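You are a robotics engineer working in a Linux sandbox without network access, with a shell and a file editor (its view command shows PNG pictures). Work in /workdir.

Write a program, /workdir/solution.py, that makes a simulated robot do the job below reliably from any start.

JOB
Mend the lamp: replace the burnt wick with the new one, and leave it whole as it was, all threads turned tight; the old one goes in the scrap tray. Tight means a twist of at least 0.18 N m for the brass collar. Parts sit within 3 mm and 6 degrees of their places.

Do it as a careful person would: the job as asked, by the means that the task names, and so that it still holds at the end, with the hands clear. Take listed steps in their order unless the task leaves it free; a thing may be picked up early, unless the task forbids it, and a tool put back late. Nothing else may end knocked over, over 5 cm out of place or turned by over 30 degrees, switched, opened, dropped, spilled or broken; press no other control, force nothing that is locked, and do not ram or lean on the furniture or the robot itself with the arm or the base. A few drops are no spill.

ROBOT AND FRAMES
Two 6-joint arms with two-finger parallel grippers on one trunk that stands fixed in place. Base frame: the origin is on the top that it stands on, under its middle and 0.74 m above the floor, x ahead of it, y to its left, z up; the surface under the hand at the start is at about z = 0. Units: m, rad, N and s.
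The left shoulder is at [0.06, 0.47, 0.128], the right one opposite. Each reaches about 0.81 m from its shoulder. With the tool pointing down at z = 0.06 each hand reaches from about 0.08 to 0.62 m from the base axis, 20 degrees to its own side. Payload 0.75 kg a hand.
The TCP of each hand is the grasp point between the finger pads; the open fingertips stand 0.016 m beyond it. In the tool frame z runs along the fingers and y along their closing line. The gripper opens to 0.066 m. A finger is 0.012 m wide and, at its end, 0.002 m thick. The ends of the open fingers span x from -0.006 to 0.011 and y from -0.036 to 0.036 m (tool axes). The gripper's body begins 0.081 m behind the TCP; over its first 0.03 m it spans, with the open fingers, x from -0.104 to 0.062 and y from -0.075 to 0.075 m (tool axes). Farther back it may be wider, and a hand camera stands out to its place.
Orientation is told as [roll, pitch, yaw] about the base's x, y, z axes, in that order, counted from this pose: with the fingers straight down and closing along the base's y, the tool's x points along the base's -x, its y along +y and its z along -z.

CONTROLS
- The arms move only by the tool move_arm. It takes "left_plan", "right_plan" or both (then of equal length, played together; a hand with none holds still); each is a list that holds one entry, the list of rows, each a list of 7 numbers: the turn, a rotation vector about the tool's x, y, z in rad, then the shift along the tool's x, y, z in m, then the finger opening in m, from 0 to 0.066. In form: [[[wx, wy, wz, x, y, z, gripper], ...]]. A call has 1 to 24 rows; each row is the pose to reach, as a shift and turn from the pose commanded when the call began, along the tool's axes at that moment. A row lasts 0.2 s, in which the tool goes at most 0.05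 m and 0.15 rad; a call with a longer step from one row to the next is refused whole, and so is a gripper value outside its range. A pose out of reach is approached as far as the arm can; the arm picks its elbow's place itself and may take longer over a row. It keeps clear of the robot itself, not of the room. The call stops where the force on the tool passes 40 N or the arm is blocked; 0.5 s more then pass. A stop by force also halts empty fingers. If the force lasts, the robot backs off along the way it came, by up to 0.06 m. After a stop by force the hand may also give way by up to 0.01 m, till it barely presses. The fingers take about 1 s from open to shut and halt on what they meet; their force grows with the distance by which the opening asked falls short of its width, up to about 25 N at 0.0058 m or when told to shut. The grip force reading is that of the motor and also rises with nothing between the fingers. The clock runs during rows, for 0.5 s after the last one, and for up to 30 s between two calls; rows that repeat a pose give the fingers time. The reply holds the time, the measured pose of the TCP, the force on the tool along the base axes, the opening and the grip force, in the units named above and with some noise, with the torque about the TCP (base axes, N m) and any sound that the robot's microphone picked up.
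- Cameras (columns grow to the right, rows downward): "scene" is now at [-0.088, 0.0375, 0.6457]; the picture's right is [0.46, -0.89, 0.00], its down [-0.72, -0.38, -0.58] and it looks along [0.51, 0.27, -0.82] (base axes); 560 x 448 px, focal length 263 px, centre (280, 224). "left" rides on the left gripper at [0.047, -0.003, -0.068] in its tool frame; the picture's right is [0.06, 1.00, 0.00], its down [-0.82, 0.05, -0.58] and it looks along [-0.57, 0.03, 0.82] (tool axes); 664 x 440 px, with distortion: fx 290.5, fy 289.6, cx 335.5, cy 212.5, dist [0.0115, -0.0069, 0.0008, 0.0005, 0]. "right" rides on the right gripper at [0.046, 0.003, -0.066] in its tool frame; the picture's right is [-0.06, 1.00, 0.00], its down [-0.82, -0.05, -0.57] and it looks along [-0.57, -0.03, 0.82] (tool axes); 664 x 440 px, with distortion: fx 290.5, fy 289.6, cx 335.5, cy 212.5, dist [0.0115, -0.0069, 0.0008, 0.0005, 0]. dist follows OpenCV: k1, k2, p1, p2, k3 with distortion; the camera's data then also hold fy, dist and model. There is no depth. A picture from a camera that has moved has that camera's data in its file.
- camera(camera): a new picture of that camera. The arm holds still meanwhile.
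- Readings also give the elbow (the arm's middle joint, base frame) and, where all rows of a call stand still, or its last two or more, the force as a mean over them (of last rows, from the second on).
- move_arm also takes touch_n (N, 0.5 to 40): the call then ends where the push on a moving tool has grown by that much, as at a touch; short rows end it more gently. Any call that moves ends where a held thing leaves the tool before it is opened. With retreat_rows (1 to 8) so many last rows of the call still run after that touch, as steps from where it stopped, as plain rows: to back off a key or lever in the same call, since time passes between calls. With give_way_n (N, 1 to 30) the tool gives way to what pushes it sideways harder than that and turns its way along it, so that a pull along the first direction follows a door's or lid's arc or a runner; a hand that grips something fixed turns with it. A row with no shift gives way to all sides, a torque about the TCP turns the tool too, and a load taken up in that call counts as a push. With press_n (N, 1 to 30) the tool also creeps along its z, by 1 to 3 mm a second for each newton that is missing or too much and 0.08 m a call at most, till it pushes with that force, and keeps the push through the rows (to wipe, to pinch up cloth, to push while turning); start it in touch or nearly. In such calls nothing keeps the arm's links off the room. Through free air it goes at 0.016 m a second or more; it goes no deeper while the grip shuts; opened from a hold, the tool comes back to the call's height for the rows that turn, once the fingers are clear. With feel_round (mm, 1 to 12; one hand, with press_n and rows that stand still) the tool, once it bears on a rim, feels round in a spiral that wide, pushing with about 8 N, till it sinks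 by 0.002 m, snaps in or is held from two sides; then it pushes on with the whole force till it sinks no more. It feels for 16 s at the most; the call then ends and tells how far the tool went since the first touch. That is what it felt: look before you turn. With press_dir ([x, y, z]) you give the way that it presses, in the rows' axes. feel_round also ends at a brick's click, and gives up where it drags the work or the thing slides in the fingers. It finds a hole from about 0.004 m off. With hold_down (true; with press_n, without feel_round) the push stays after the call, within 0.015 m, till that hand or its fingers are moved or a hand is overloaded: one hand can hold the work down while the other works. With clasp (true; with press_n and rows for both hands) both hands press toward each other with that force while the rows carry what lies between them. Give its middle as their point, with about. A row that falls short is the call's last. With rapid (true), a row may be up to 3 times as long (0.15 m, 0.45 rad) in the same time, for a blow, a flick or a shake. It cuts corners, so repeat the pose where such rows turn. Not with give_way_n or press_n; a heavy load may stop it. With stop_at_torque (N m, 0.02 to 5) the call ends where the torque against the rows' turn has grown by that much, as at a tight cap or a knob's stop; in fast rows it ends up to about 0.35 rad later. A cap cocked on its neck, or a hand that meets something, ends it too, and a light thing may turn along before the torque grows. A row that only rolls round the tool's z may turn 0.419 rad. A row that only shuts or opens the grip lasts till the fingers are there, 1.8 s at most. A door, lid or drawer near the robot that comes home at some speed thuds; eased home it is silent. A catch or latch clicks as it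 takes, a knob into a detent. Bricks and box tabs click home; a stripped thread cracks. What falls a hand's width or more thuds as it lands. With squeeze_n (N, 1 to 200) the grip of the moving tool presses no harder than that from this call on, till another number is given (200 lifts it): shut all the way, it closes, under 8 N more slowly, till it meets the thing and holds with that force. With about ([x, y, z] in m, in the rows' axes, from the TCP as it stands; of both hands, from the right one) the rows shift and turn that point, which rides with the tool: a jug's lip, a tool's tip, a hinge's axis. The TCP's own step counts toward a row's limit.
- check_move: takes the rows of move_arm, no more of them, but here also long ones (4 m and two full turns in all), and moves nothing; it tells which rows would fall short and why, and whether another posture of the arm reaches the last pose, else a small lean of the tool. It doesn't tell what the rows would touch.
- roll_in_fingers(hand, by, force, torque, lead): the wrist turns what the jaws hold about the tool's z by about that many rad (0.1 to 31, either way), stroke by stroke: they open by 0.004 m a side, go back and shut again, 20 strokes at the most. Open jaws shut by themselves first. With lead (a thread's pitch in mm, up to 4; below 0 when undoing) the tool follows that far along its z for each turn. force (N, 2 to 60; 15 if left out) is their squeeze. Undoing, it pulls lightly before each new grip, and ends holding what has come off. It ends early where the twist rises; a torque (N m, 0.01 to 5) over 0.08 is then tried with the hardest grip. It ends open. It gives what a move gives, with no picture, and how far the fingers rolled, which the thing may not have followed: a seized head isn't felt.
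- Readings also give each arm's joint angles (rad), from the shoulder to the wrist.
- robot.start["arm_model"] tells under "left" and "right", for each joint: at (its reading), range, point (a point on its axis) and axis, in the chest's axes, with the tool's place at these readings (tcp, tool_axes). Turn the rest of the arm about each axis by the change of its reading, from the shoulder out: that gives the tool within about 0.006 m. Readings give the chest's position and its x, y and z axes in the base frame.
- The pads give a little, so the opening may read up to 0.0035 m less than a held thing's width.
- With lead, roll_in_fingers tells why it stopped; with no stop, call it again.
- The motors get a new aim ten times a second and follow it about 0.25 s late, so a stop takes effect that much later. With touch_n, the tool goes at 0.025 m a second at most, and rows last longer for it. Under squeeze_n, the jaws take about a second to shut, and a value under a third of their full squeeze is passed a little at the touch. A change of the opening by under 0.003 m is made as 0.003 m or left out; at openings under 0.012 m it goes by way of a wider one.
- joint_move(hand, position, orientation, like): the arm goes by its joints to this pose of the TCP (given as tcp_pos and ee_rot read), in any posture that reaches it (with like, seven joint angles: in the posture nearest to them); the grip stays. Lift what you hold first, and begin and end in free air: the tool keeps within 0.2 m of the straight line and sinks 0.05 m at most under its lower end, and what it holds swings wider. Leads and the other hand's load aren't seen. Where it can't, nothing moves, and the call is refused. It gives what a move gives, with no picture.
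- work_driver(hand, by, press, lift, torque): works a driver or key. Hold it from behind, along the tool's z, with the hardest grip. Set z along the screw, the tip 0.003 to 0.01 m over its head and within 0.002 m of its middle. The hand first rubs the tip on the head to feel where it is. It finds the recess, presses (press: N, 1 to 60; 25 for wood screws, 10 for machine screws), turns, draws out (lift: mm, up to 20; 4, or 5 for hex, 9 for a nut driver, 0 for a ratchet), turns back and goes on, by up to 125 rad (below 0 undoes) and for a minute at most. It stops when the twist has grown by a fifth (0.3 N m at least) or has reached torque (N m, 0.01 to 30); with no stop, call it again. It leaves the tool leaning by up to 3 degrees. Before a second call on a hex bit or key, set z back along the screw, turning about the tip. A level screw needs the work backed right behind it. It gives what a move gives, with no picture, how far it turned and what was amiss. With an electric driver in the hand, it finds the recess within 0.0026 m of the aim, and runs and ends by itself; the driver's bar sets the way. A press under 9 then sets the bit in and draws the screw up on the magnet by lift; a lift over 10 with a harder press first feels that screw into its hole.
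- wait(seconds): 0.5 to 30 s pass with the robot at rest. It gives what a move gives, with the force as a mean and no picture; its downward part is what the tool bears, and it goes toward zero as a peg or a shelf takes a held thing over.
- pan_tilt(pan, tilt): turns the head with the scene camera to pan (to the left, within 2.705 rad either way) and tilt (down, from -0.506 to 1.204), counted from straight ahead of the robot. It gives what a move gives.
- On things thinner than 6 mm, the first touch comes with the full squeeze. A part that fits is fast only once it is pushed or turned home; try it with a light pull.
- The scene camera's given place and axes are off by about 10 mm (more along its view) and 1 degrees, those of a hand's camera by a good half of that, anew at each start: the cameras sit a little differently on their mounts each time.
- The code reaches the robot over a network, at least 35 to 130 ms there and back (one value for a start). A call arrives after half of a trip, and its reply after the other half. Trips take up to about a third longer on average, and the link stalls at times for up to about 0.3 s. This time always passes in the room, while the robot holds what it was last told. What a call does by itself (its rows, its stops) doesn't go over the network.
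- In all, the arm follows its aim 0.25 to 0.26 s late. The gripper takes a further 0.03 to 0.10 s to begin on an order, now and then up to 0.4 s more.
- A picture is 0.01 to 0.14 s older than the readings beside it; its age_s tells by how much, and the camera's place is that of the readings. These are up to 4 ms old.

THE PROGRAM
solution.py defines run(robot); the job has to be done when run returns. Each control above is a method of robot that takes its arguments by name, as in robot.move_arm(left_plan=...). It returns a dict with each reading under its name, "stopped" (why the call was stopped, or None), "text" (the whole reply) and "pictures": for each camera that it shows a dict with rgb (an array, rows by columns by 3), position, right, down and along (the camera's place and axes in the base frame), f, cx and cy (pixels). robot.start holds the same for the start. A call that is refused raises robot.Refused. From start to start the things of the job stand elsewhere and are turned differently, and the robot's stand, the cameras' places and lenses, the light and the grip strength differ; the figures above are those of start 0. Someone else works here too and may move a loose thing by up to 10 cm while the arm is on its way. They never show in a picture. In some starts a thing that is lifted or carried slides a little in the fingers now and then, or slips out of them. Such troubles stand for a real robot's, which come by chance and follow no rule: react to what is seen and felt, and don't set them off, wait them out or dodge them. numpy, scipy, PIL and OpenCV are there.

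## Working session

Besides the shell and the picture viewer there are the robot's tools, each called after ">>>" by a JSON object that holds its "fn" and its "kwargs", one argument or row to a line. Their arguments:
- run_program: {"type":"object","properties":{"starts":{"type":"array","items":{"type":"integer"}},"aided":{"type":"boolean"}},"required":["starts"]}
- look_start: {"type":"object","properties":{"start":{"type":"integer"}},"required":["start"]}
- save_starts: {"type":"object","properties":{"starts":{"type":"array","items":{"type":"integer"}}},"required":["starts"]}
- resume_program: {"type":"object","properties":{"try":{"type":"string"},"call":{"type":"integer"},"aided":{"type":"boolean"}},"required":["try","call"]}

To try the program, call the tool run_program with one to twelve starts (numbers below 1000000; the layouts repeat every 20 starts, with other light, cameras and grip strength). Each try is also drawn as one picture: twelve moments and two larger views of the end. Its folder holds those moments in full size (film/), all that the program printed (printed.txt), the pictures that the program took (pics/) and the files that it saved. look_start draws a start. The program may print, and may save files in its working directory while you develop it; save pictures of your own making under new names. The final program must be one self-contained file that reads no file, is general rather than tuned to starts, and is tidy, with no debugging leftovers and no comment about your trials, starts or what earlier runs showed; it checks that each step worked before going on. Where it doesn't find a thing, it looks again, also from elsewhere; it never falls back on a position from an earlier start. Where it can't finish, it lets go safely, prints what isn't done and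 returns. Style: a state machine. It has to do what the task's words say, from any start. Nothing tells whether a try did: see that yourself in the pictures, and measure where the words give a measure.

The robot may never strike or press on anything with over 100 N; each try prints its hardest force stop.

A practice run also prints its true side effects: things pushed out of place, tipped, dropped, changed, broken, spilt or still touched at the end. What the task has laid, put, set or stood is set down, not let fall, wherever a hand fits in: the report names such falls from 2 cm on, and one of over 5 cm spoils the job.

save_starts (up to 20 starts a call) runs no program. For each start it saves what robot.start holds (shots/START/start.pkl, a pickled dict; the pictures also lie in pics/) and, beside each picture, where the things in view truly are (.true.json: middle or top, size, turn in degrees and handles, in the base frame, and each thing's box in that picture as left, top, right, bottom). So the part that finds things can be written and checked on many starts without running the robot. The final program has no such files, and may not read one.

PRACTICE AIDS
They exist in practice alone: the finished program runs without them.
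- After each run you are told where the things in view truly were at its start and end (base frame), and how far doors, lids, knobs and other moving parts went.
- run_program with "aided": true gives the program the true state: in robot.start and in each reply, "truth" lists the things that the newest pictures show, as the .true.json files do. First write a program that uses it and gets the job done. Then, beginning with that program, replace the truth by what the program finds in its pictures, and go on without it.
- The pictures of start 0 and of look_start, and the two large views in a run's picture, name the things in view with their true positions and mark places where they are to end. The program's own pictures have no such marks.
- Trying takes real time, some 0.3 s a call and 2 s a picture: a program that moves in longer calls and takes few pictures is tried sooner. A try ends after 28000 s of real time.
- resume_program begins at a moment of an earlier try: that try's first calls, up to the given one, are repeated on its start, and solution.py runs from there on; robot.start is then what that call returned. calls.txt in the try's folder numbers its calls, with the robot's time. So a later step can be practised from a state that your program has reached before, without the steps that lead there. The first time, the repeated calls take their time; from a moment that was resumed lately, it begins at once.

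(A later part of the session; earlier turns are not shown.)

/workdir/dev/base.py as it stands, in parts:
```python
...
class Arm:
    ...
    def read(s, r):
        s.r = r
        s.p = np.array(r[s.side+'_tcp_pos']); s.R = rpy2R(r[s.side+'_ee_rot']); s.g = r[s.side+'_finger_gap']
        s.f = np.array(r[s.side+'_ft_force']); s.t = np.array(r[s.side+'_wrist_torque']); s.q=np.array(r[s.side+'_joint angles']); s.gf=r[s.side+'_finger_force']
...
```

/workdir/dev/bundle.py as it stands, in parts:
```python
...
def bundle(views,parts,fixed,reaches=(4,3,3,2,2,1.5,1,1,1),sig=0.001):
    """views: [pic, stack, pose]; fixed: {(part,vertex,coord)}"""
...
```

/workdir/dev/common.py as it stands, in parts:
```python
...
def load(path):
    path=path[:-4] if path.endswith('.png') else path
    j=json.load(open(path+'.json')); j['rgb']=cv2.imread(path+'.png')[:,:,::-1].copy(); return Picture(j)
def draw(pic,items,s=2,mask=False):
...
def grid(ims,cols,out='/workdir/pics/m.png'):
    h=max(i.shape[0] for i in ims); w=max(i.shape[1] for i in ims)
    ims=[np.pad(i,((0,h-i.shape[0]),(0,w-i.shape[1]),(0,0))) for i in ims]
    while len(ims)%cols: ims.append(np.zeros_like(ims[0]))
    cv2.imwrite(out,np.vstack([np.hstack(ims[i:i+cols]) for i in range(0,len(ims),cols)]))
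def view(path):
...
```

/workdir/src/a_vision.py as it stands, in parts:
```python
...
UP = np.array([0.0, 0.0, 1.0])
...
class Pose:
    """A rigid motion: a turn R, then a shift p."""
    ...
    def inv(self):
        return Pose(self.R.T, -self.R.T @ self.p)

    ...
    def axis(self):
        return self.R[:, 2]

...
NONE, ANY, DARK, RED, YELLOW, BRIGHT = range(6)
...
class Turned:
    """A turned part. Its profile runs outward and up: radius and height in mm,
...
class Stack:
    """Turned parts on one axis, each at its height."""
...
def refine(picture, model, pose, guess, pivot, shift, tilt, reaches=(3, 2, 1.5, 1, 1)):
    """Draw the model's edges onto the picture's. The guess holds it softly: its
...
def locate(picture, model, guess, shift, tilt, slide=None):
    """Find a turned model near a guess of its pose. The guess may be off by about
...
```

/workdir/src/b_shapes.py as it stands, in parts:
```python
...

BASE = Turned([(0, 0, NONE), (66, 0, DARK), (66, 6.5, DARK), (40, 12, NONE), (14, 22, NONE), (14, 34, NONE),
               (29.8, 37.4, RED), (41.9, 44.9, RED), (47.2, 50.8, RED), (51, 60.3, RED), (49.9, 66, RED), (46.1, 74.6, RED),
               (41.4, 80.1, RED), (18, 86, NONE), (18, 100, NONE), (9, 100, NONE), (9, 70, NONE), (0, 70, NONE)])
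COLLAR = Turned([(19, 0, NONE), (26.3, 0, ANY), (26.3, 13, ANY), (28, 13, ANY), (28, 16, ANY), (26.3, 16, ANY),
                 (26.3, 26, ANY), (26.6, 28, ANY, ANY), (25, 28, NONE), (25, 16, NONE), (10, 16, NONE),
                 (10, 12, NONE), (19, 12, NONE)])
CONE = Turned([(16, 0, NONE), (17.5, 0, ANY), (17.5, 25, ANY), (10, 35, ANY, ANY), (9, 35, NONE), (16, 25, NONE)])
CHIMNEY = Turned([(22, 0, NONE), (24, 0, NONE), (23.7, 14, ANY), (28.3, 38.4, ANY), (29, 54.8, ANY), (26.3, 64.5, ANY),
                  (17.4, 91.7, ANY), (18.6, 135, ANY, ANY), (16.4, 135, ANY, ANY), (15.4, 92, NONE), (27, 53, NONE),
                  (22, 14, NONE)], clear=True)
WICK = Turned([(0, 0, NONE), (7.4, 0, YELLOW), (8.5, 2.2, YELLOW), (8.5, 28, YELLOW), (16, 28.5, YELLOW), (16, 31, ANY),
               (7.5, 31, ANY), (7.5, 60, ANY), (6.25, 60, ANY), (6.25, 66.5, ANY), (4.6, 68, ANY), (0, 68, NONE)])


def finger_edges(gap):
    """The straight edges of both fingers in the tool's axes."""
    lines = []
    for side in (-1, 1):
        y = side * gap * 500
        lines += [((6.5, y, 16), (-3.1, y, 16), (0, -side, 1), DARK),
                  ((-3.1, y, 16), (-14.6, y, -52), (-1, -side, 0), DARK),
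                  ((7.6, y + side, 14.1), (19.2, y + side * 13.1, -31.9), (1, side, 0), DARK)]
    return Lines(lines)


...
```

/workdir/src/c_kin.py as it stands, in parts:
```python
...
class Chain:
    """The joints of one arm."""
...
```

View /workdir/pics/m.png

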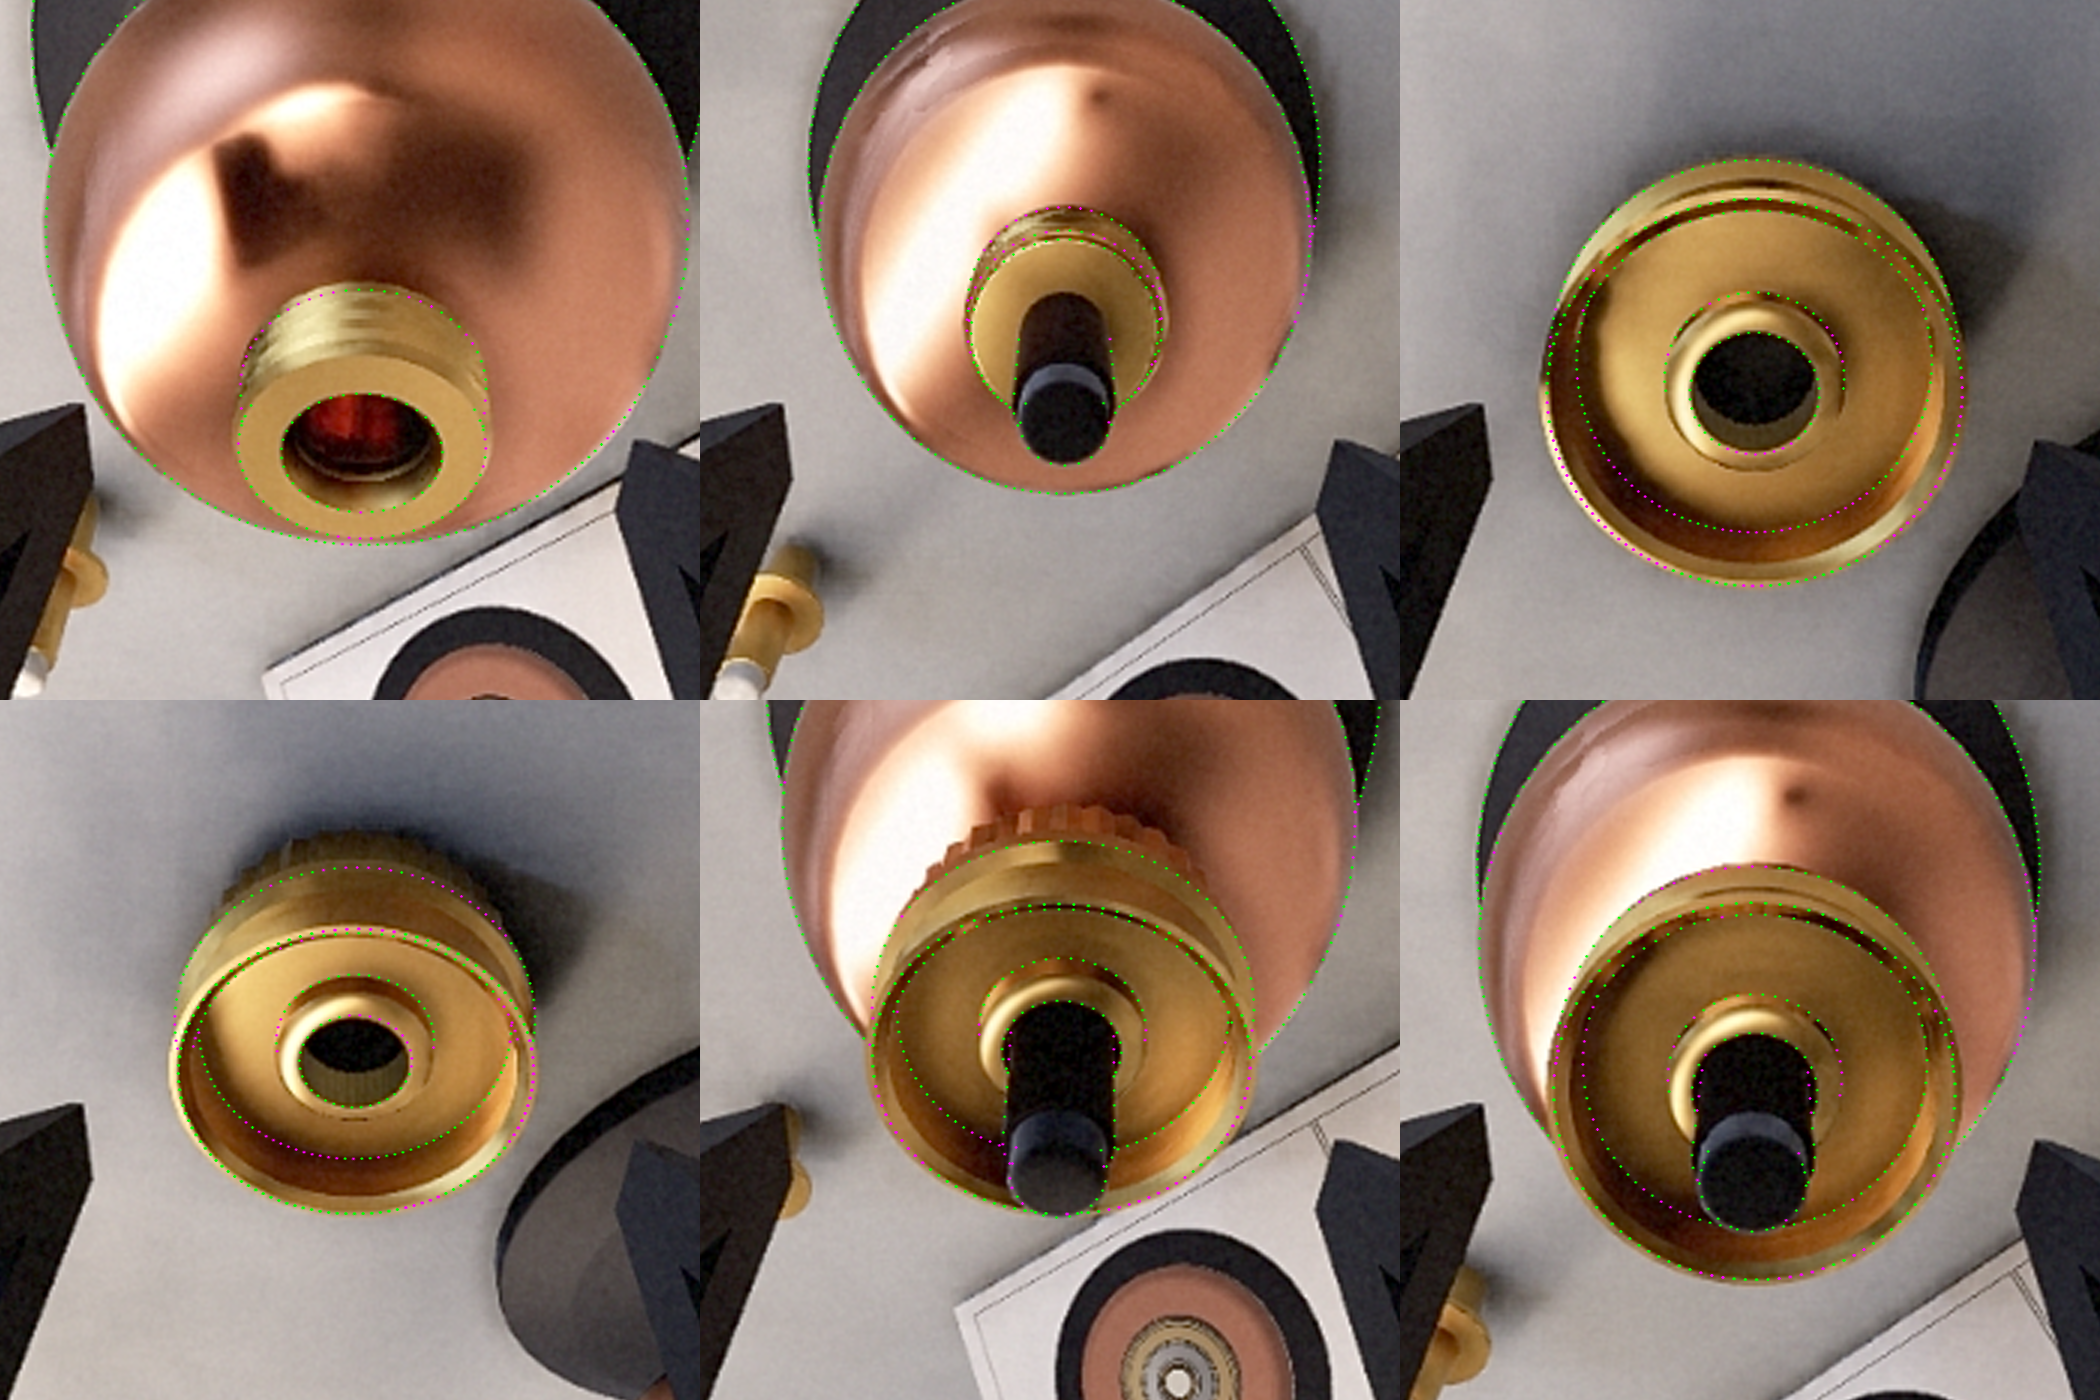

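```bash
cd /workdir/dev; cat > t15.py <<'EOF'
from bundle import *
from b_shapes import *
NECK=Turned([(11,86,NONE),(18,86,YELLOW),(18,98,YELLOW),(17.2,100,YELLOW),(11.1,100,ANY,ANY)])
TANK=Turned([(0, 0, NONE), (66, 0, DARK), (66, 6.5, DARK), (40, 12, NONE), (14, 22, NONE), (14, 34, NONE),
               (29.8, 37.4, RED), (41.9, 44.9, RED), (47.2, 50.8, RED), (51, 60.3, RED), (49.9, 66, RED), (46.1, 74.6, RED),
               (41.4, 80.1, RED), (16, 86, NONE), (0,86,NONE)])
COL=Turned([(19,0,NONE),(23,0,NONE),(23,13,NONE),(27.5,14,YELLOW),(28,16,YELLOW),(26.6,17,NONE),(27,28,YELLOW),(26,28,ANY,ANY),(24.7,26,ANY,NONE),(24.7,16,NONE,ANY),(12.6,16,NONE,ANY),(12,19,NONE),(11,21,NONE),(8.8,21,ANY,ANY),(8.8,13,NONE),(19,13,NONE)])
OLD=Turned([(0, 0, NONE), (7.4, 0, YELLOW), (8.5, 2.2, YELLOW), (8.5, 28, YELLOW), (16, 28.5, ANY), (16, 31, ANY),
               (7.5, 31, DARK), (7.5, 60, DARK), (6.25, 60, DARK), (6.25, 66.5, DARK), (4.6, 68, DARK), (0, 68, NONE)])
CON=Turned([(16, 0, NONE), (17.5, 0, ANY), (17.5, 25, ANY,ANY), (10, 35, ANY), (8.5, 35, ANY,ANY), (16, 25, NONE)])
V=[]
def add(D,ks,st):
    for k in ks:
        pic,v=view(f'../runs/{D}_start0/v{k:03d}.pkl'); V.append([pic,st,v['pose']])
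add('009',range(7,12),Stack((COL,0)))
add('004',range(22,30),Stack((TANK,0),(COL,.091),(OLD,.072)))
add('006',range(12,16),Stack((TANK,0),(COL,.091),(OLD,.072)))
add('004',range(7,15),Stack((TANK,0),(COL,.091),(CON,.107)))
add('004',range(17,22),Stack((CON,0)))
bundle(V,[COL,CON],[(COL,6,1),(COL,7,1),(COL,9,1),(COL,10,1),(CON,3,1),(CON,4,1),(CON,1,1)],reaches=(2,2,1.5,1.5,1,1,1,1))
for pic,st,pose in V:
    F=refine(pic,st,pose,pose,UP*0.05,0.005,0.03); print('%.2f'%F.support,end=' ')
    if len(st.layers)>1:
        for part,z in st.layers[1:]:
            g=pose@Pose(p=UP*z); f=refine(pic,Stack((part,0)),g,g,UP*part.height,0.005,0.1); r=g.inv@f.pose
            print('| %.2f'%f.support,np.round(r(UP*part.height)*1000-UP*part.height*1000,1),np.round(np.degrees(r.axis[:2]),1),end=' ')
    else: print(np.round(np.degrees((pic.pose@F.pose).axis[:2]),1),end='')
    print()
grid([draw(V[i][0],[(V[i][1],V[i][2])],3)[50:750,650:1350] for i in (0,18,19,24,25,26)],3)
EOF
python3 t15.py
```

```text
(19.0, 0.0, NONE), (23.0, 0.0, NONE), (23.0, 13.0, NONE), (27.0, 14.6, YELLOW), (28.4, 15.9, YELLOW), (26.6, 17.0, NONE), (27.6, 28.0, YELLOW), (26.5, 28.0, ANY, ANY), (24.7, 25.8, ANY), (24.7, 16.0, NONE, ANY), (12.5, 16.0, NONE, ANY), (12.0, 19.0, NONE), (11.0, 21.0, NONE), (8.8, 20.8, ANY, ANY), (8.8, 13.0, NONE), (19.0, 13.0, NONE)
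(16.0, 0.0, NONE), (17.5, 0.0, ANY), (17.5, 24.4, ANY, ANY), (11.0, 35.0, ANY), (8.9, 35.0, ANY, ANY), (16.0, 25.0, NONE)
0.79 [ 0.8 -0.4]
0.78 [ 1.1 -0.5]
0.78 [ 0.8 -0.3]
0.73 [0.5 0.4]
0.82 [-0.1 -0.7]
0.75 | 0.72 [-0.  -0.  -0.1] [-0.2  0.2] | 0.36 [ 0.2 -0.2 -0.4] [ 1.4 -2.2] 
0.74 | 0.71 [-0.  -0.  -0.1] [-0.2  0.2] | 0.38 [ 0.5 -0.7 -1.4] [ 1.2 -3.4] 
0.71 | 0.67 [-0.  0.  0.] [0.1 0.1] | 0.33 [0.3 0.1 0.3] [ 2.2 -1.4] 
0.69 | 0.62 [-0.1  0.2  0.1] [ 0.1 -0.3] | 0.33 [-2.3  3.8  1.7] [0.2 1.6] 
0.74 | 0.68 [ 0. -0. -0.] [-0.1  0. ] | 0.38 [-0.5 -0.1  1. ] [ 0.3 -0.7] 
0.76 | 0.72 [-0.  -0.1 -0.1] [-0.1  0.3] | 0.35 [-0.2 -0.9 -1.3] [-0.6 -1.2] 
0.72 | 0.70 [ 0. -0. -0.] [ 0.1 -0. ] | 0.31 [ 0.9 -0.9 -1.8] [ 1.5 -2.3] 
0.74 | 0.68 [-0. -0. -0.] [-0.1 -0. ] | 0.32 [ 0.3 -0.2  0.5] [ 1.2 -0.9] 
0.79 | 0.75 [-0.1 -0.   0.2] [-0.1 -0.5] | 0.42 [ 1.  -1.2 -3.6] [-0.7 -2.9] 
0.73 | 0.68 [-0. -0.  0.] [-0.1 -0.2] | 0.30 [ 0.5 -0.3 -0.7] [ 1.9 -1.6] 
0.72 | 0.68 [-0. -0. -0.] [-0.1 -0. ] | 0.31 [ 0.8 -0.5  0.1] [ 2.3 -1.6] 
0.72 | 0.66 [ 0.  0. -0.] [0. 0.] | 0.33 [ 0.5 -0.1  1. ] [ 1.3 -0.1] 
0.77 | 0.60 [0.  0.  0.3] [ 0.6 -0.2] | 0.91 [-0.1 -0.  -0.3] [-0.3  0.1] 
0.76 | 0.59 [0.  0.  0.4] [0.4 0.1] | 0.91 [-0.1 -0.  -0.3] [-0.4  0.2] 
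0.72 | 0.54 [-0.   0.   0.5] [0.1 0.1] | 0.75 [-0.  -0.  -0.3] [-0.1  0.1] 
0.64 | 0.44 [-0.3  0.3  0.3] [ 0.6 -0.7] | 0.66 [-0.   0.2 -0.1] [-0.1  0.6] 
0.72 | 0.54 [0.  0.  0.4] [-0.2  0.1] | 0.73 [ 0.   0.  -0.3] [-0.2 -0. ] 
0.77 | 0.58 [0.  0.  0.3] [ 0.1 -0.2] | 0.87 [-0.1 -0.  -0.5] [-0.1  0.6] 
0.75 | 0.59 [0.  0.  0.2] [ 0.4 -0.2] | 0.89 [-0.1  0.  -0.3] [-0.4  0.2] 
0.71 | 0.52 [0.  0.  0.2] [0.2 0.2] | 0.83 [-0.1  0.1 -0.3] [-0.4  0.4] 
0.65 [-0.   0.3]
0.68 [-0.3  0.4]
0.70 [-0.4  0.2]
0.63 [0.1 0.7]
0.71 [-0.5  0.6]
```

View /workdir/pics/m.png

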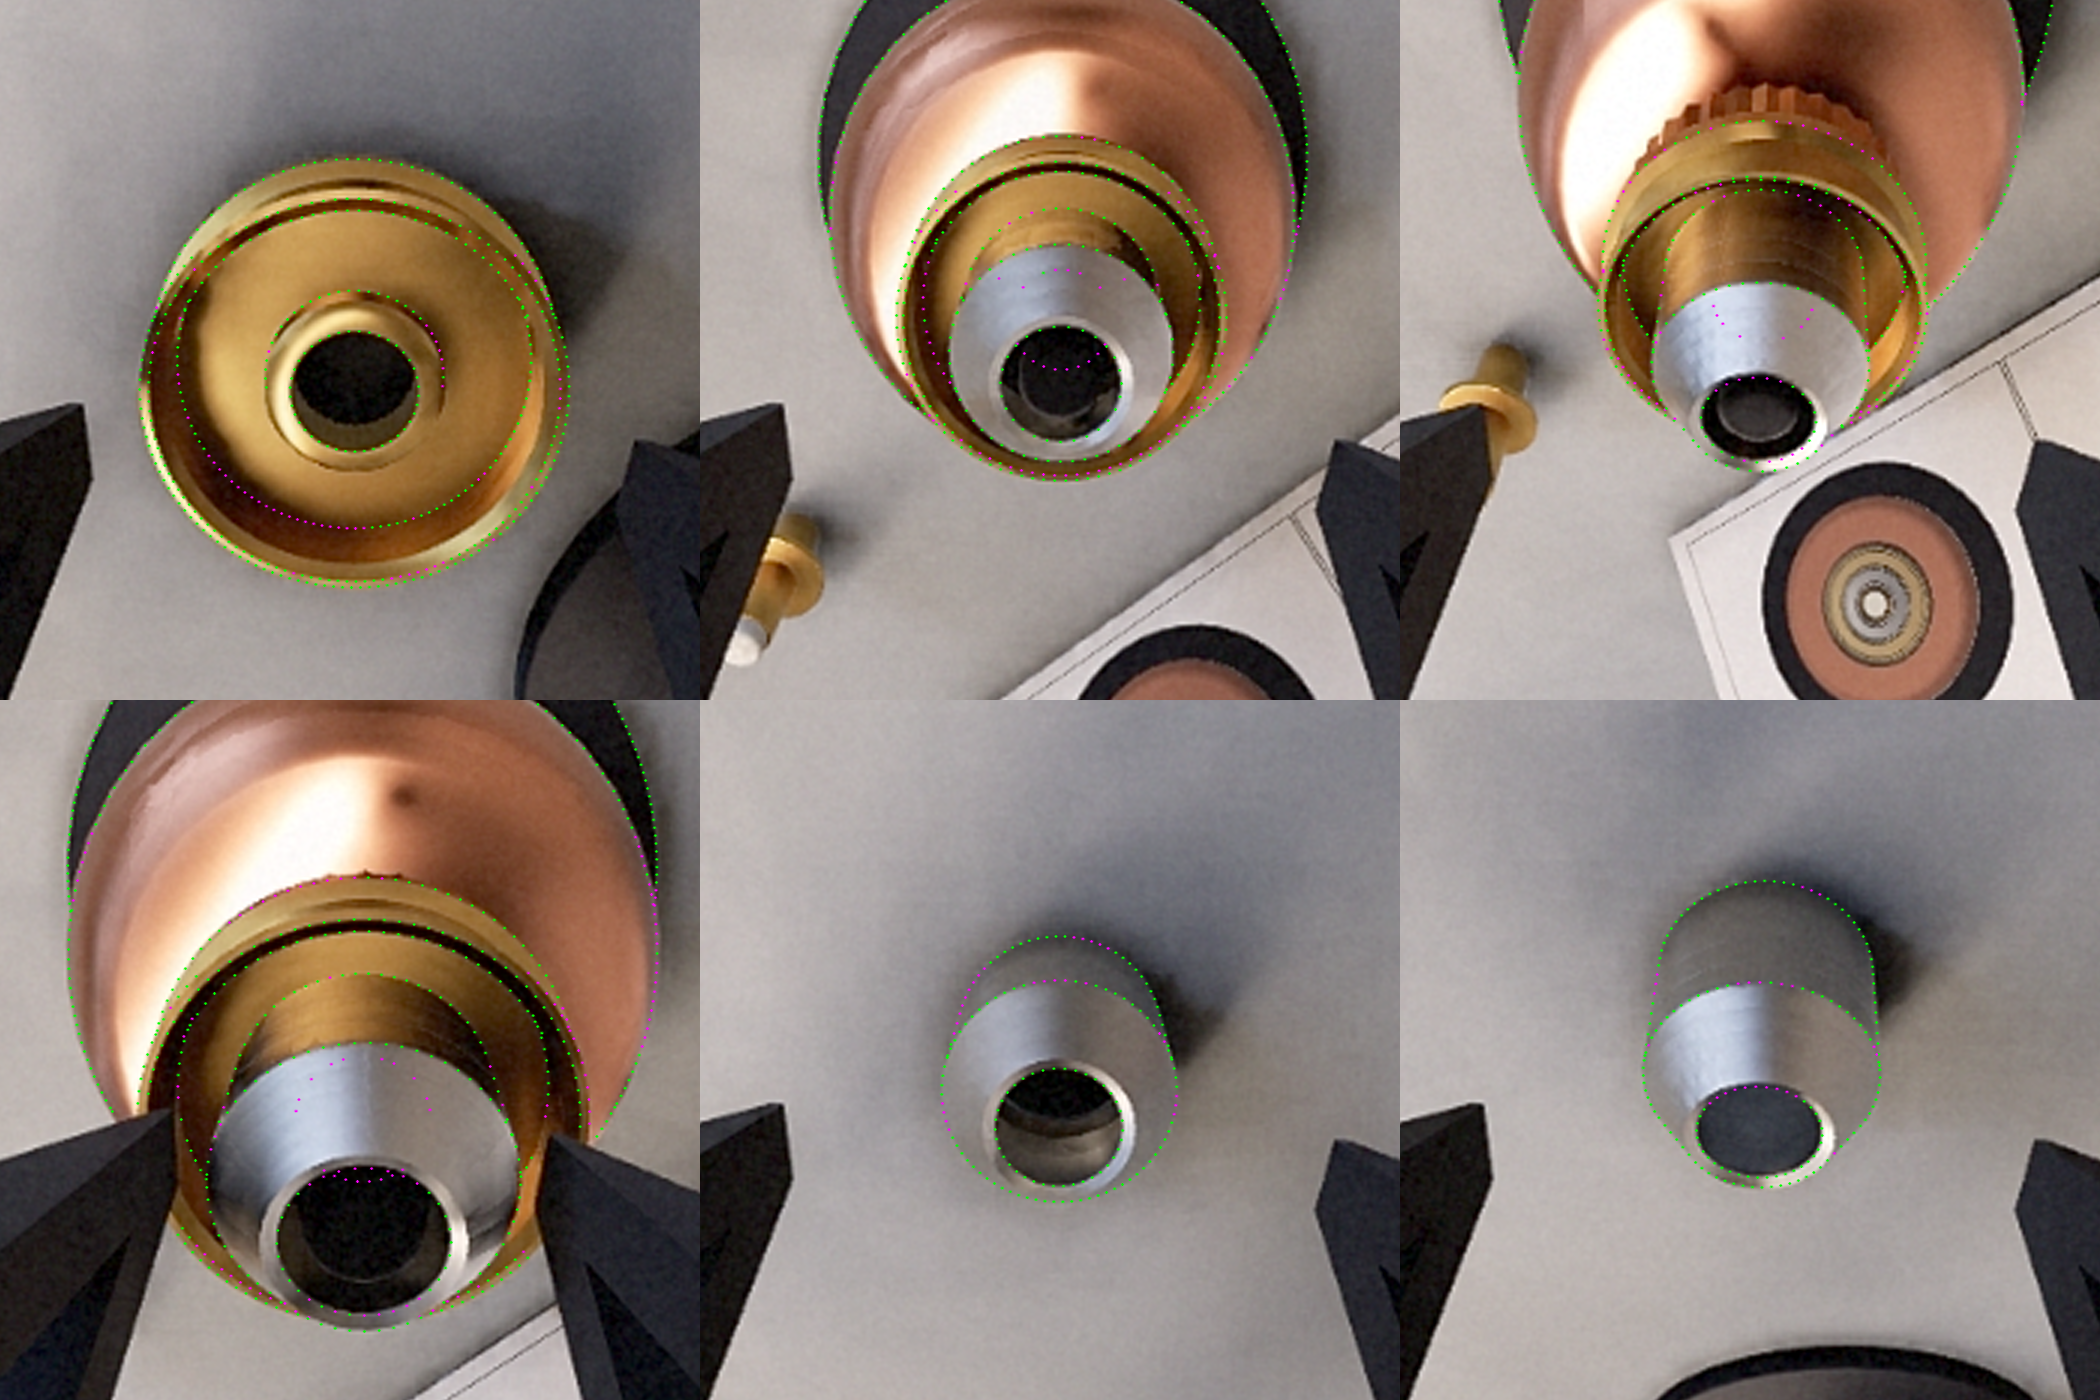

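```bash
cd /workdir; python3 - <<'EOF'
s=open('src/b_shapes.py').read()
a=s.index('BASE = Turned'); b=s.index('def finger_edges')
new='''BASE = Turned([(0, 0, NONE), (66, 0, DARK), (66, 6.5, DARK), (40, 12, NONE), (14, 22, NONE), (14, 34, NONE),
               (29.8, 37.4, RED), (41.9, 44.9, RED), (47.2, 50.8, RED), (51, 60.3, RED), (49.9, 66, RED),
               (46.1, 74.6, RED), (41.4, 80.1, RED), (18, 86, YELLOW), (18, 98, YELLOW), (17.2, 100, YELLOW),
               (11.1, 100, ANY, ANY), (11, 70, NONE), (0, 70, NONE)])
COLLAR = Turned([(19, 0, NONE), (23, 0, NONE), (23, 13, NONE), (27, 14.6, YELLOW), (28.4, 15.9, YELLOW),
                 (26.6, 17, NONE), (27.5, 28, YELLOW), (26.5, 28, ANY, ANY), (24.7, 25.8, ANY), (24.7, 16, NONE, ANY),
                 (12.5, 16, NONE, ANY), (12, 19, NONE), (11, 21, NONE), (8.8, 20.8, ANY, ANY), (8.8, 13, NONE),
                 (19, 13, NONE)])
CONE = Turned([(0, 0, NONE), (17.5, 0, ANY), (17.5, 24.5, ANY, ANY), (11, 35, ANY), (8.9, 35, ANY, ANY), (8, 30, NONE),
               (0, 30, NONE)])
CHIMNEY = Turned([(22, 0, NONE), (24, 0, NONE), (23.7, 14, ANY), (28.3, 38.4, ANY), (29, 54.8, ANY), (26.3, 64.5, ANY),
                  (17.4, 91.7, ANY), (18.6, 135, ANY, ANY), (16.4, 135, ANY, ANY), (15.4, 92, NONE), (27, 53, NONE),
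                  (22, 14, NONE)], clear=True)
NEW_WICK, OLD_WICK = (
    Turned([(0, 0, NONE), (7.4, 0, YELLOW), (8.5, 2.2, YELLOW), (8.5, 28, YELLOW), (16, 28.5, YELLOW), (16, 31, ANY),
            (7.5, 31, tube), (7.5, 60, tube), (6.2, 60, tip), (6.2, 66.5, tip), (4.9, 68, tip), (0, 68, NONE)])
    for tube, tip in ((ANY, ANY), (DARK, DARK)))


'''
open('src/b_shapes.py','w').write(s[:a]+new+s[b:])
EOF
cd dev; cat > t16.py <<'EOF'
from common import *
from b_shapes import *
ims=[]
for D,k,part,z,x,lamp in (('004',4,CHIMNEY,.120,.0025,1),('004',5,CHIMNEY,.12,.0025,0),('004',15,CONE,.03,.0025,2),('004',16,CONE,.03,.0025,0),('009',3,COLLAR,.019,0,0),('009',5,COLLAR,.019,0,3),('009',6,COLLAR,.019,0,0),('009',19,OLD_WICK,.05,.0025,0),('009',20,OLD_WICK,.05,.0025,4),('009',21,OLD_WICK,.05,.0025,0)):
    pic,v=view(f'../runs/{D}_start0/v{k:03d}.pkl'); st=Stack((part,0))
    g=v['mount']@Pose(np.diag([1.,-1,-1]),[x,0,z]); F=locate(pic,st,g,0.003,0.05); H=v['mount'].inv@F.pose
    print(k,v['tag'],'%.2f'%F.support,F.count,H(UP*z)*1000,np.degrees(H.axis[:2]),'foot',H.p*1000)
    if lamp or k==5: ims.append(draw(pic,[(st,F.pose)],2)[:760,330:1000])
grid(ims,3)
EOF
python3 t16.py
```

```text
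4 held chimney 0.65 194 [ 3.148  0.227 -0.462] [-0.011  0.304] foot [  3.17   -0.409 119.537]
5 held chimney 0.60 196 [ 3.187  0.252 -0.546] [0.019 0.205] foot [  3.147  -0.178 119.453]
15 held cone 0.79 164 [ 2.009  0.228 -0.749] [0.893 0.077] foot [ 1.541  0.188 29.247]
16 held cone 0.66 163 [ 1.918  0.233 -0.643] [0.846 0.021] foot [ 1.476  0.222 29.354]
3 held collar 0.67 456 [0.018 0.364 1.018] [-0.435  0.59 ] foot [ 0.162  0.168 20.016]
5 held collar 0.70 455 [0.005 0.365 1.004] [-0.35   0.583] foot [ 0.121  0.172 20.002]
6 held collar 0.76 455 [0.001 0.362 1.009] [-0.336  0.566] foot [ 0.112  0.174 20.008]
19 held burnt 0.60 71 [0.588 0.45  1.361] [-1.81   0.031] foot [ 2.168  0.423 51.336]
20 held burnt 0.67 66 [ 2.253  0.334 -1.273] [1.621 0.028] foot [ 0.838  0.31  48.707]
21 held burnt 0.80 64 [ 2.288  0.39  -1.438] [ 2.026 -0.109] foot [ 0.521  0.485 48.531]
```

View /workdir/pics/m.png

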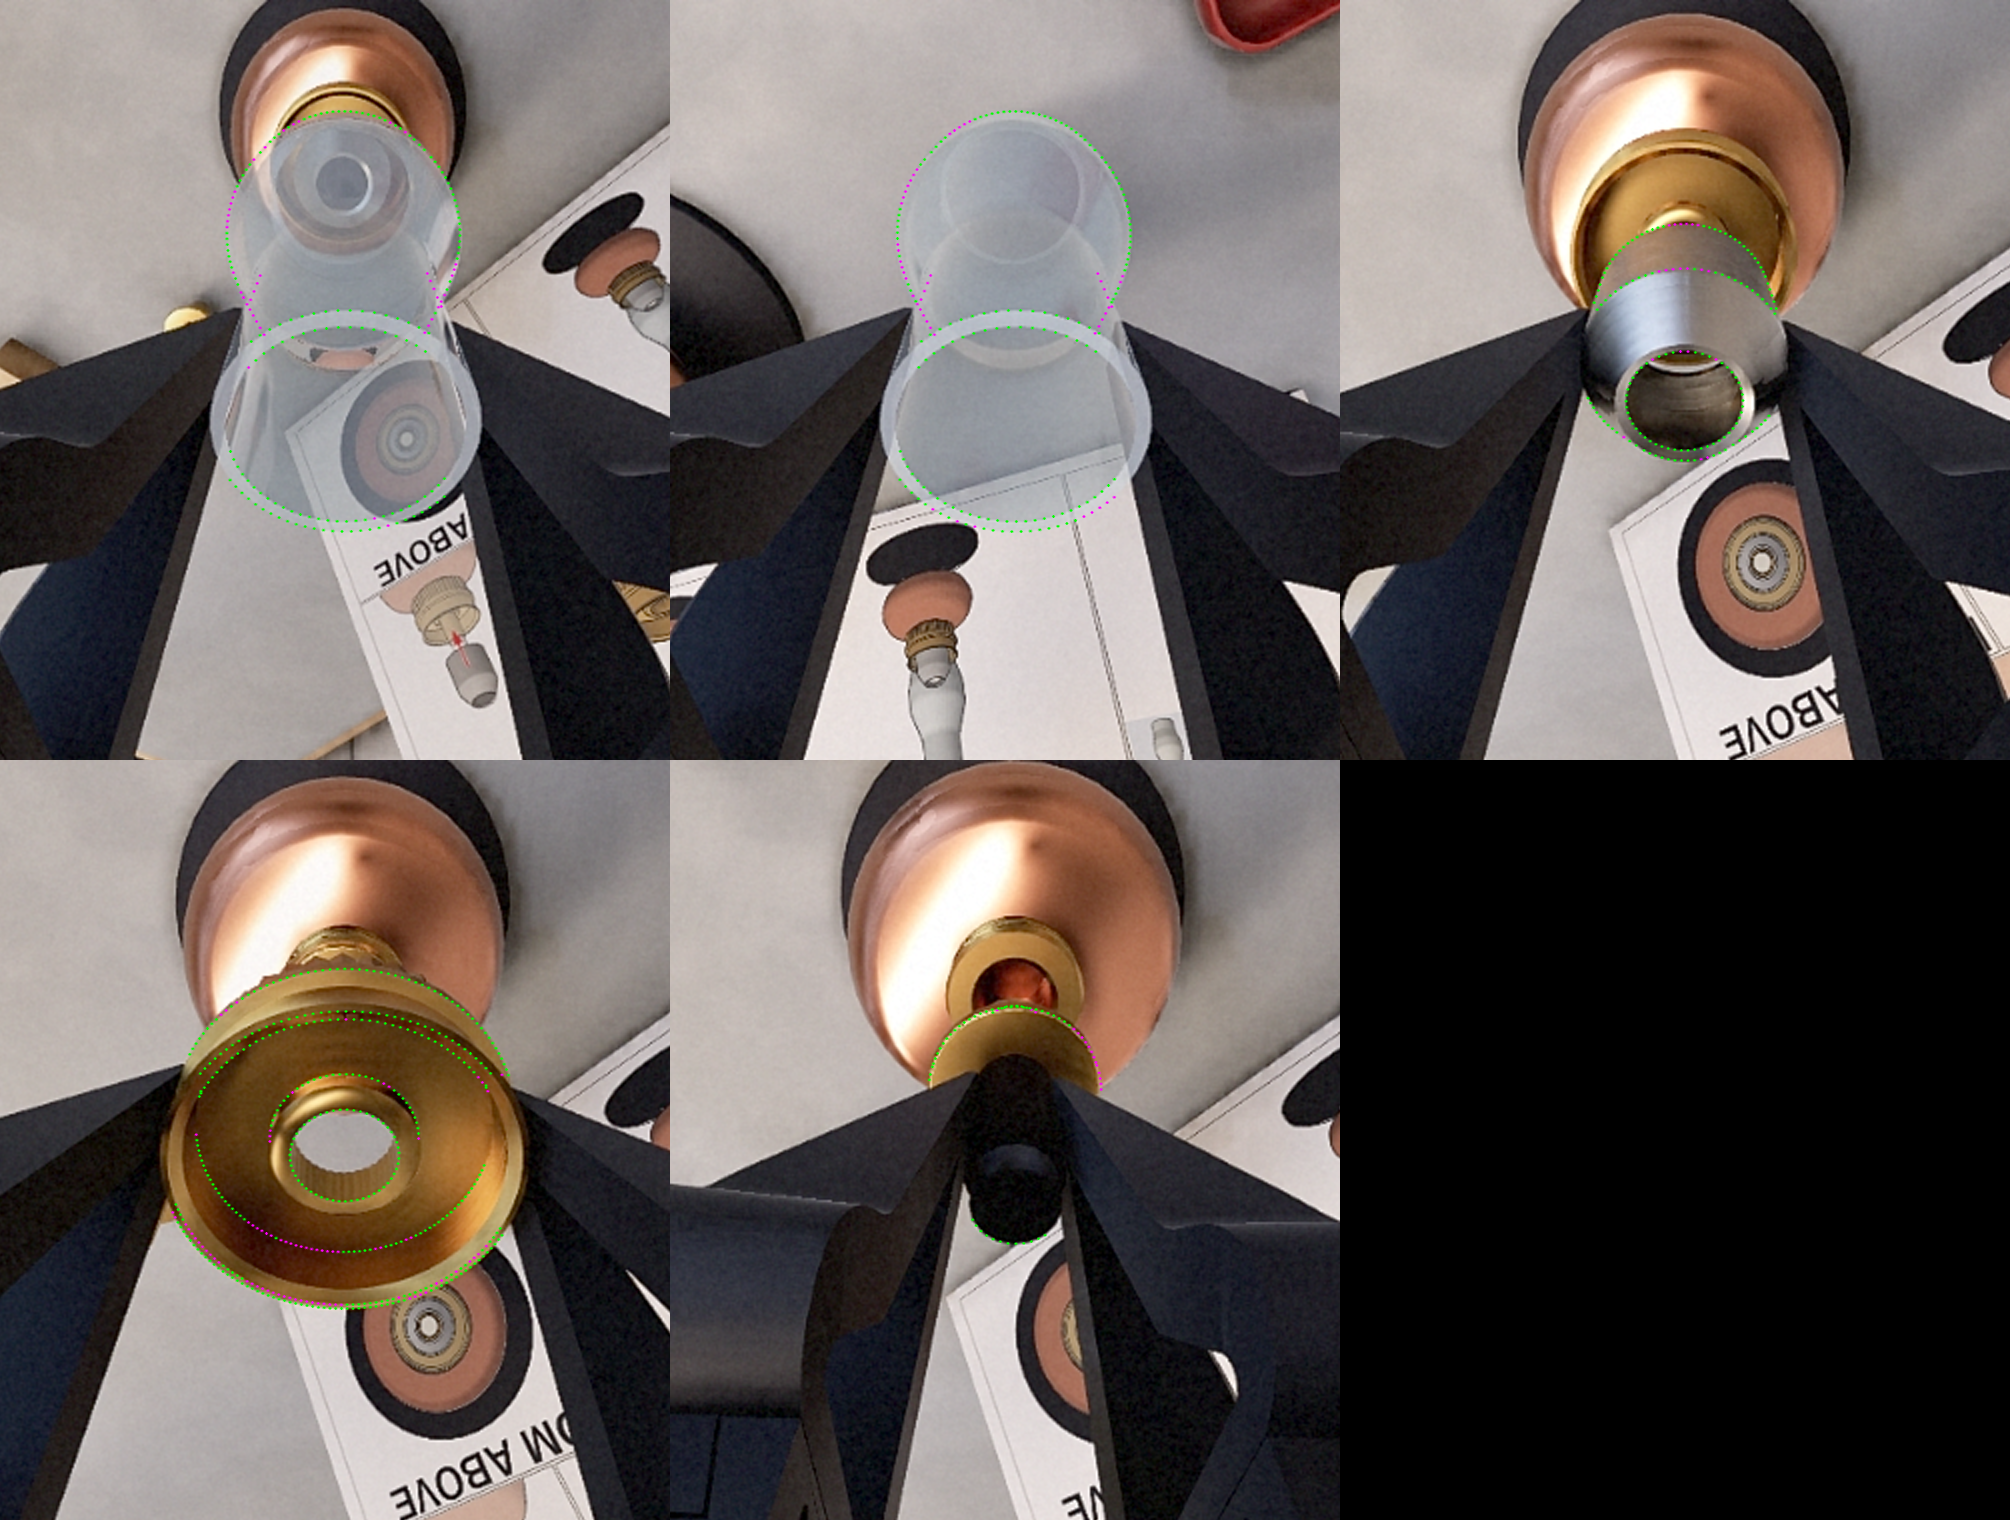

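```bash
cd /workdir/dev; cat > t17.py <<'EOF'
from common import *
from c_kin import *
for s in range(20):
    st=pickle.load(open(f'../shots/{s}/start.pkl','rb')); T={}
    for f in glob.glob(f'../shots/{s}/pics/*.true.json'):
        j=json.load(open(f)); j=j if isinstance(j,list) else j.get('things',j)
        for t in j: T[t['name']]=t
    if s==0: print(T['leaflet'])
    w=np.array(T['new wick']['centre']); L=T['oil lamp base']['centre']; lf=T['leaflet']
    out=[]
    for side in ('left','right'):
        c=Chain(st,side); a=w-c.shoulder; r=np.hypot(*a[:2]); u=a[:2]/r; m=-c.shoulder[:2]; t=np.clip(m@u,0,r); out.append('%s r=%.3f mast=%.3f'%(side,r,np.linalg.norm(m-t*u)))
    print(s,'lamp',L[1],'wick',w[:2],*out,'leaf',lf['centre'][:2],lf['yaw'],lf['size'],'R',np.array(st['right_tcp_pos']).round(2),'L',np.array(st['left_tcp_pos']).round(2),st['head pan, tilt'])
EOF
python3 t17.py
```

```text
{'name': 'leaflet', 'centre': [0.513, 0.164, 0.133], 'size': [0.42, 0.193, 0.265], 'yaw': -97.0, 'tilt': 0, 'foot_top_z': [0.0, 0.265], 'box': [43, 131, 371, 378]}
0 lamp 0.15 wick [0.294 0.007] left r=0.519 mast=0.266 right r=0.531 mast=0.261 leaf [0.513, 0.164] -97.0 [0.42, 0.193, 0.265] R [ 0.3  -0.47  0.32] L [0.28 0.31 0.37] [0.48, 0.955]
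1 lamp 0.05 wick [ 0.178 -0.118] left r=0.600 mast=0.151 right r=0.371 mast=0.214 leaf [0.56, 0.157] -104.0 [0.42, 0.193, 0.265] R [ 0.3  -0.47  0.33] L [0.3  0.19 0.3 ] [0.29, 1.051]
2 lamp 0.15 wick [0.208 0.009] left r=0.484 mast=0.201 right r=0.502 mast=0.196 leaf [0.559, 0.186] -91.0 [0.42, 0.193, 0.265] R [ 0.3  -0.47  0.32] L [0.26 0.38 0.33] [0.644, 0.881]
3 lamp 0.15 wick [ 0.325 -0.057] left r=0.590 mast=0.265 right r=0.491 mast=0.304 leaf [0.504, 0.262] -94.0 [0.42, 0.193, 0.265] R [ 0.3  -0.47  0.32] L [0.28 0.44 0.38] [0.583, 0.876]
4 lamp 0.05 wick [ 0.049 -0.126] left r=0.596 mast=0.051 right r=0.344 mast=0.135 leaf [0.583, 0.171] -88.0 [0.42, 0.193, 0.265] R [ 0.29 -0.05  0.3 ] L [0.29 0.21 0.3 ] [0.562, 1.127]
5 lamp 0.1 wick [ 0.14  -0.133] left r=0.608 mast=0.121 right r=0.346 mast=0.193 leaf [0.517, 0.161] -98.0 [0.42, 0.193, 0.265] R [ 0.3  -0.47  0.32] L [0.3  0.3  0.33] [0.49, 1.152]
6 lamp 0.05 wick [ 0.108 -0.109] left r=0.581 mast=0.099 right r=0.364 mast=0.153 leaf [0.492, 0.179] -87.0 [0.42, 0.193, 0.265] R [ 0.3  -0.47  0.33] L [0.29 0.2  0.3 ] [0.279, 1.176]
7 lamp 0.15 wick [0.263 0.016] left r=0.497 mast=0.247 right r=0.527 mast=0.237 leaf [0.598, 0.167] -91.0 [0.42, 0.193, 0.265] R [ 0.3  -0.47  0.33] L [0.29 0.3  0.3 ] [0.541, 0.915]
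8 lamp 0.05 wick [ 0.237 -0.131] left r=0.626 mast=0.190 right r=0.382 mast=0.271 leaf [0.554, 0.176] -85.0 [0.42, 0.193, 0.265] R [ 0.3  -0.47  0.33] L [0.32 0.28 0.3 ] [0.152, 0.976]
9 lamp 0.15 wick [ 0.338 -0.013] left r=0.557 mast=0.286 right r=0.535 mast=0.296 leaf [0.53, 0.154] -94.0 [0.42, 0.193, 0.265] R [ 0.3  -0.47  0.32] L [0.25 0.33 0.37] [0.552, 0.902]
10 lamp 0.1 wick [ 0.263 -0.082] left r=0.588 mast=0.219 right r=0.438 mast=0.271 leaf [0.583, 0.224] -97.0 [0.42, 0.193, 0.265] R [ 0.3  -0.47  0.32] L [0.27 0.32 0.34] [0.534, 0.873]
11 lamp 0.15 wick [ 0.087 -0.101] left r=0.572 mast=0.082 right r=0.370 mast=0.133 leaf [0.507, 0.194] -93.0 [0.42, 0.193, 0.265] R [ 0.3  -0.47  0.32] L [0.27 0.43 0.31] [0.525, 1.038]
12 lamp 0.15 wick [ 0.272 -0.01 ] left r=0.525 mast=0.245 right r=0.507 mast=0.251 leaf [0.553, 0.175] -93.0 [0.42, 0.193, 0.265] R [ 0.3  -0.47  0.32] L [0.33 0.41 0.3 ] [0.569, 1.045]
13 lamp 0.15 wick [ 0.226 -0.041] left r=0.537 mast=0.202 right r=0.460 mast=0.226 leaf [0.555, 0.176] -84.0 [0.42, 0.193, 0.265] R [ 0.3  -0.47  0.33] L [0.25 0.33 0.37] [0.485, 0.866]Traceback (most recent call last):
  File "/workdir/dev/t17.py", line 9, in <module>
    w=np.array(T['new wick']['centre']); L=T['oil lamp base']['centre']; lf=T['leaflet']
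                                                                            ~^^^^^^^^^^^
KeyError: 'leaflet'
```

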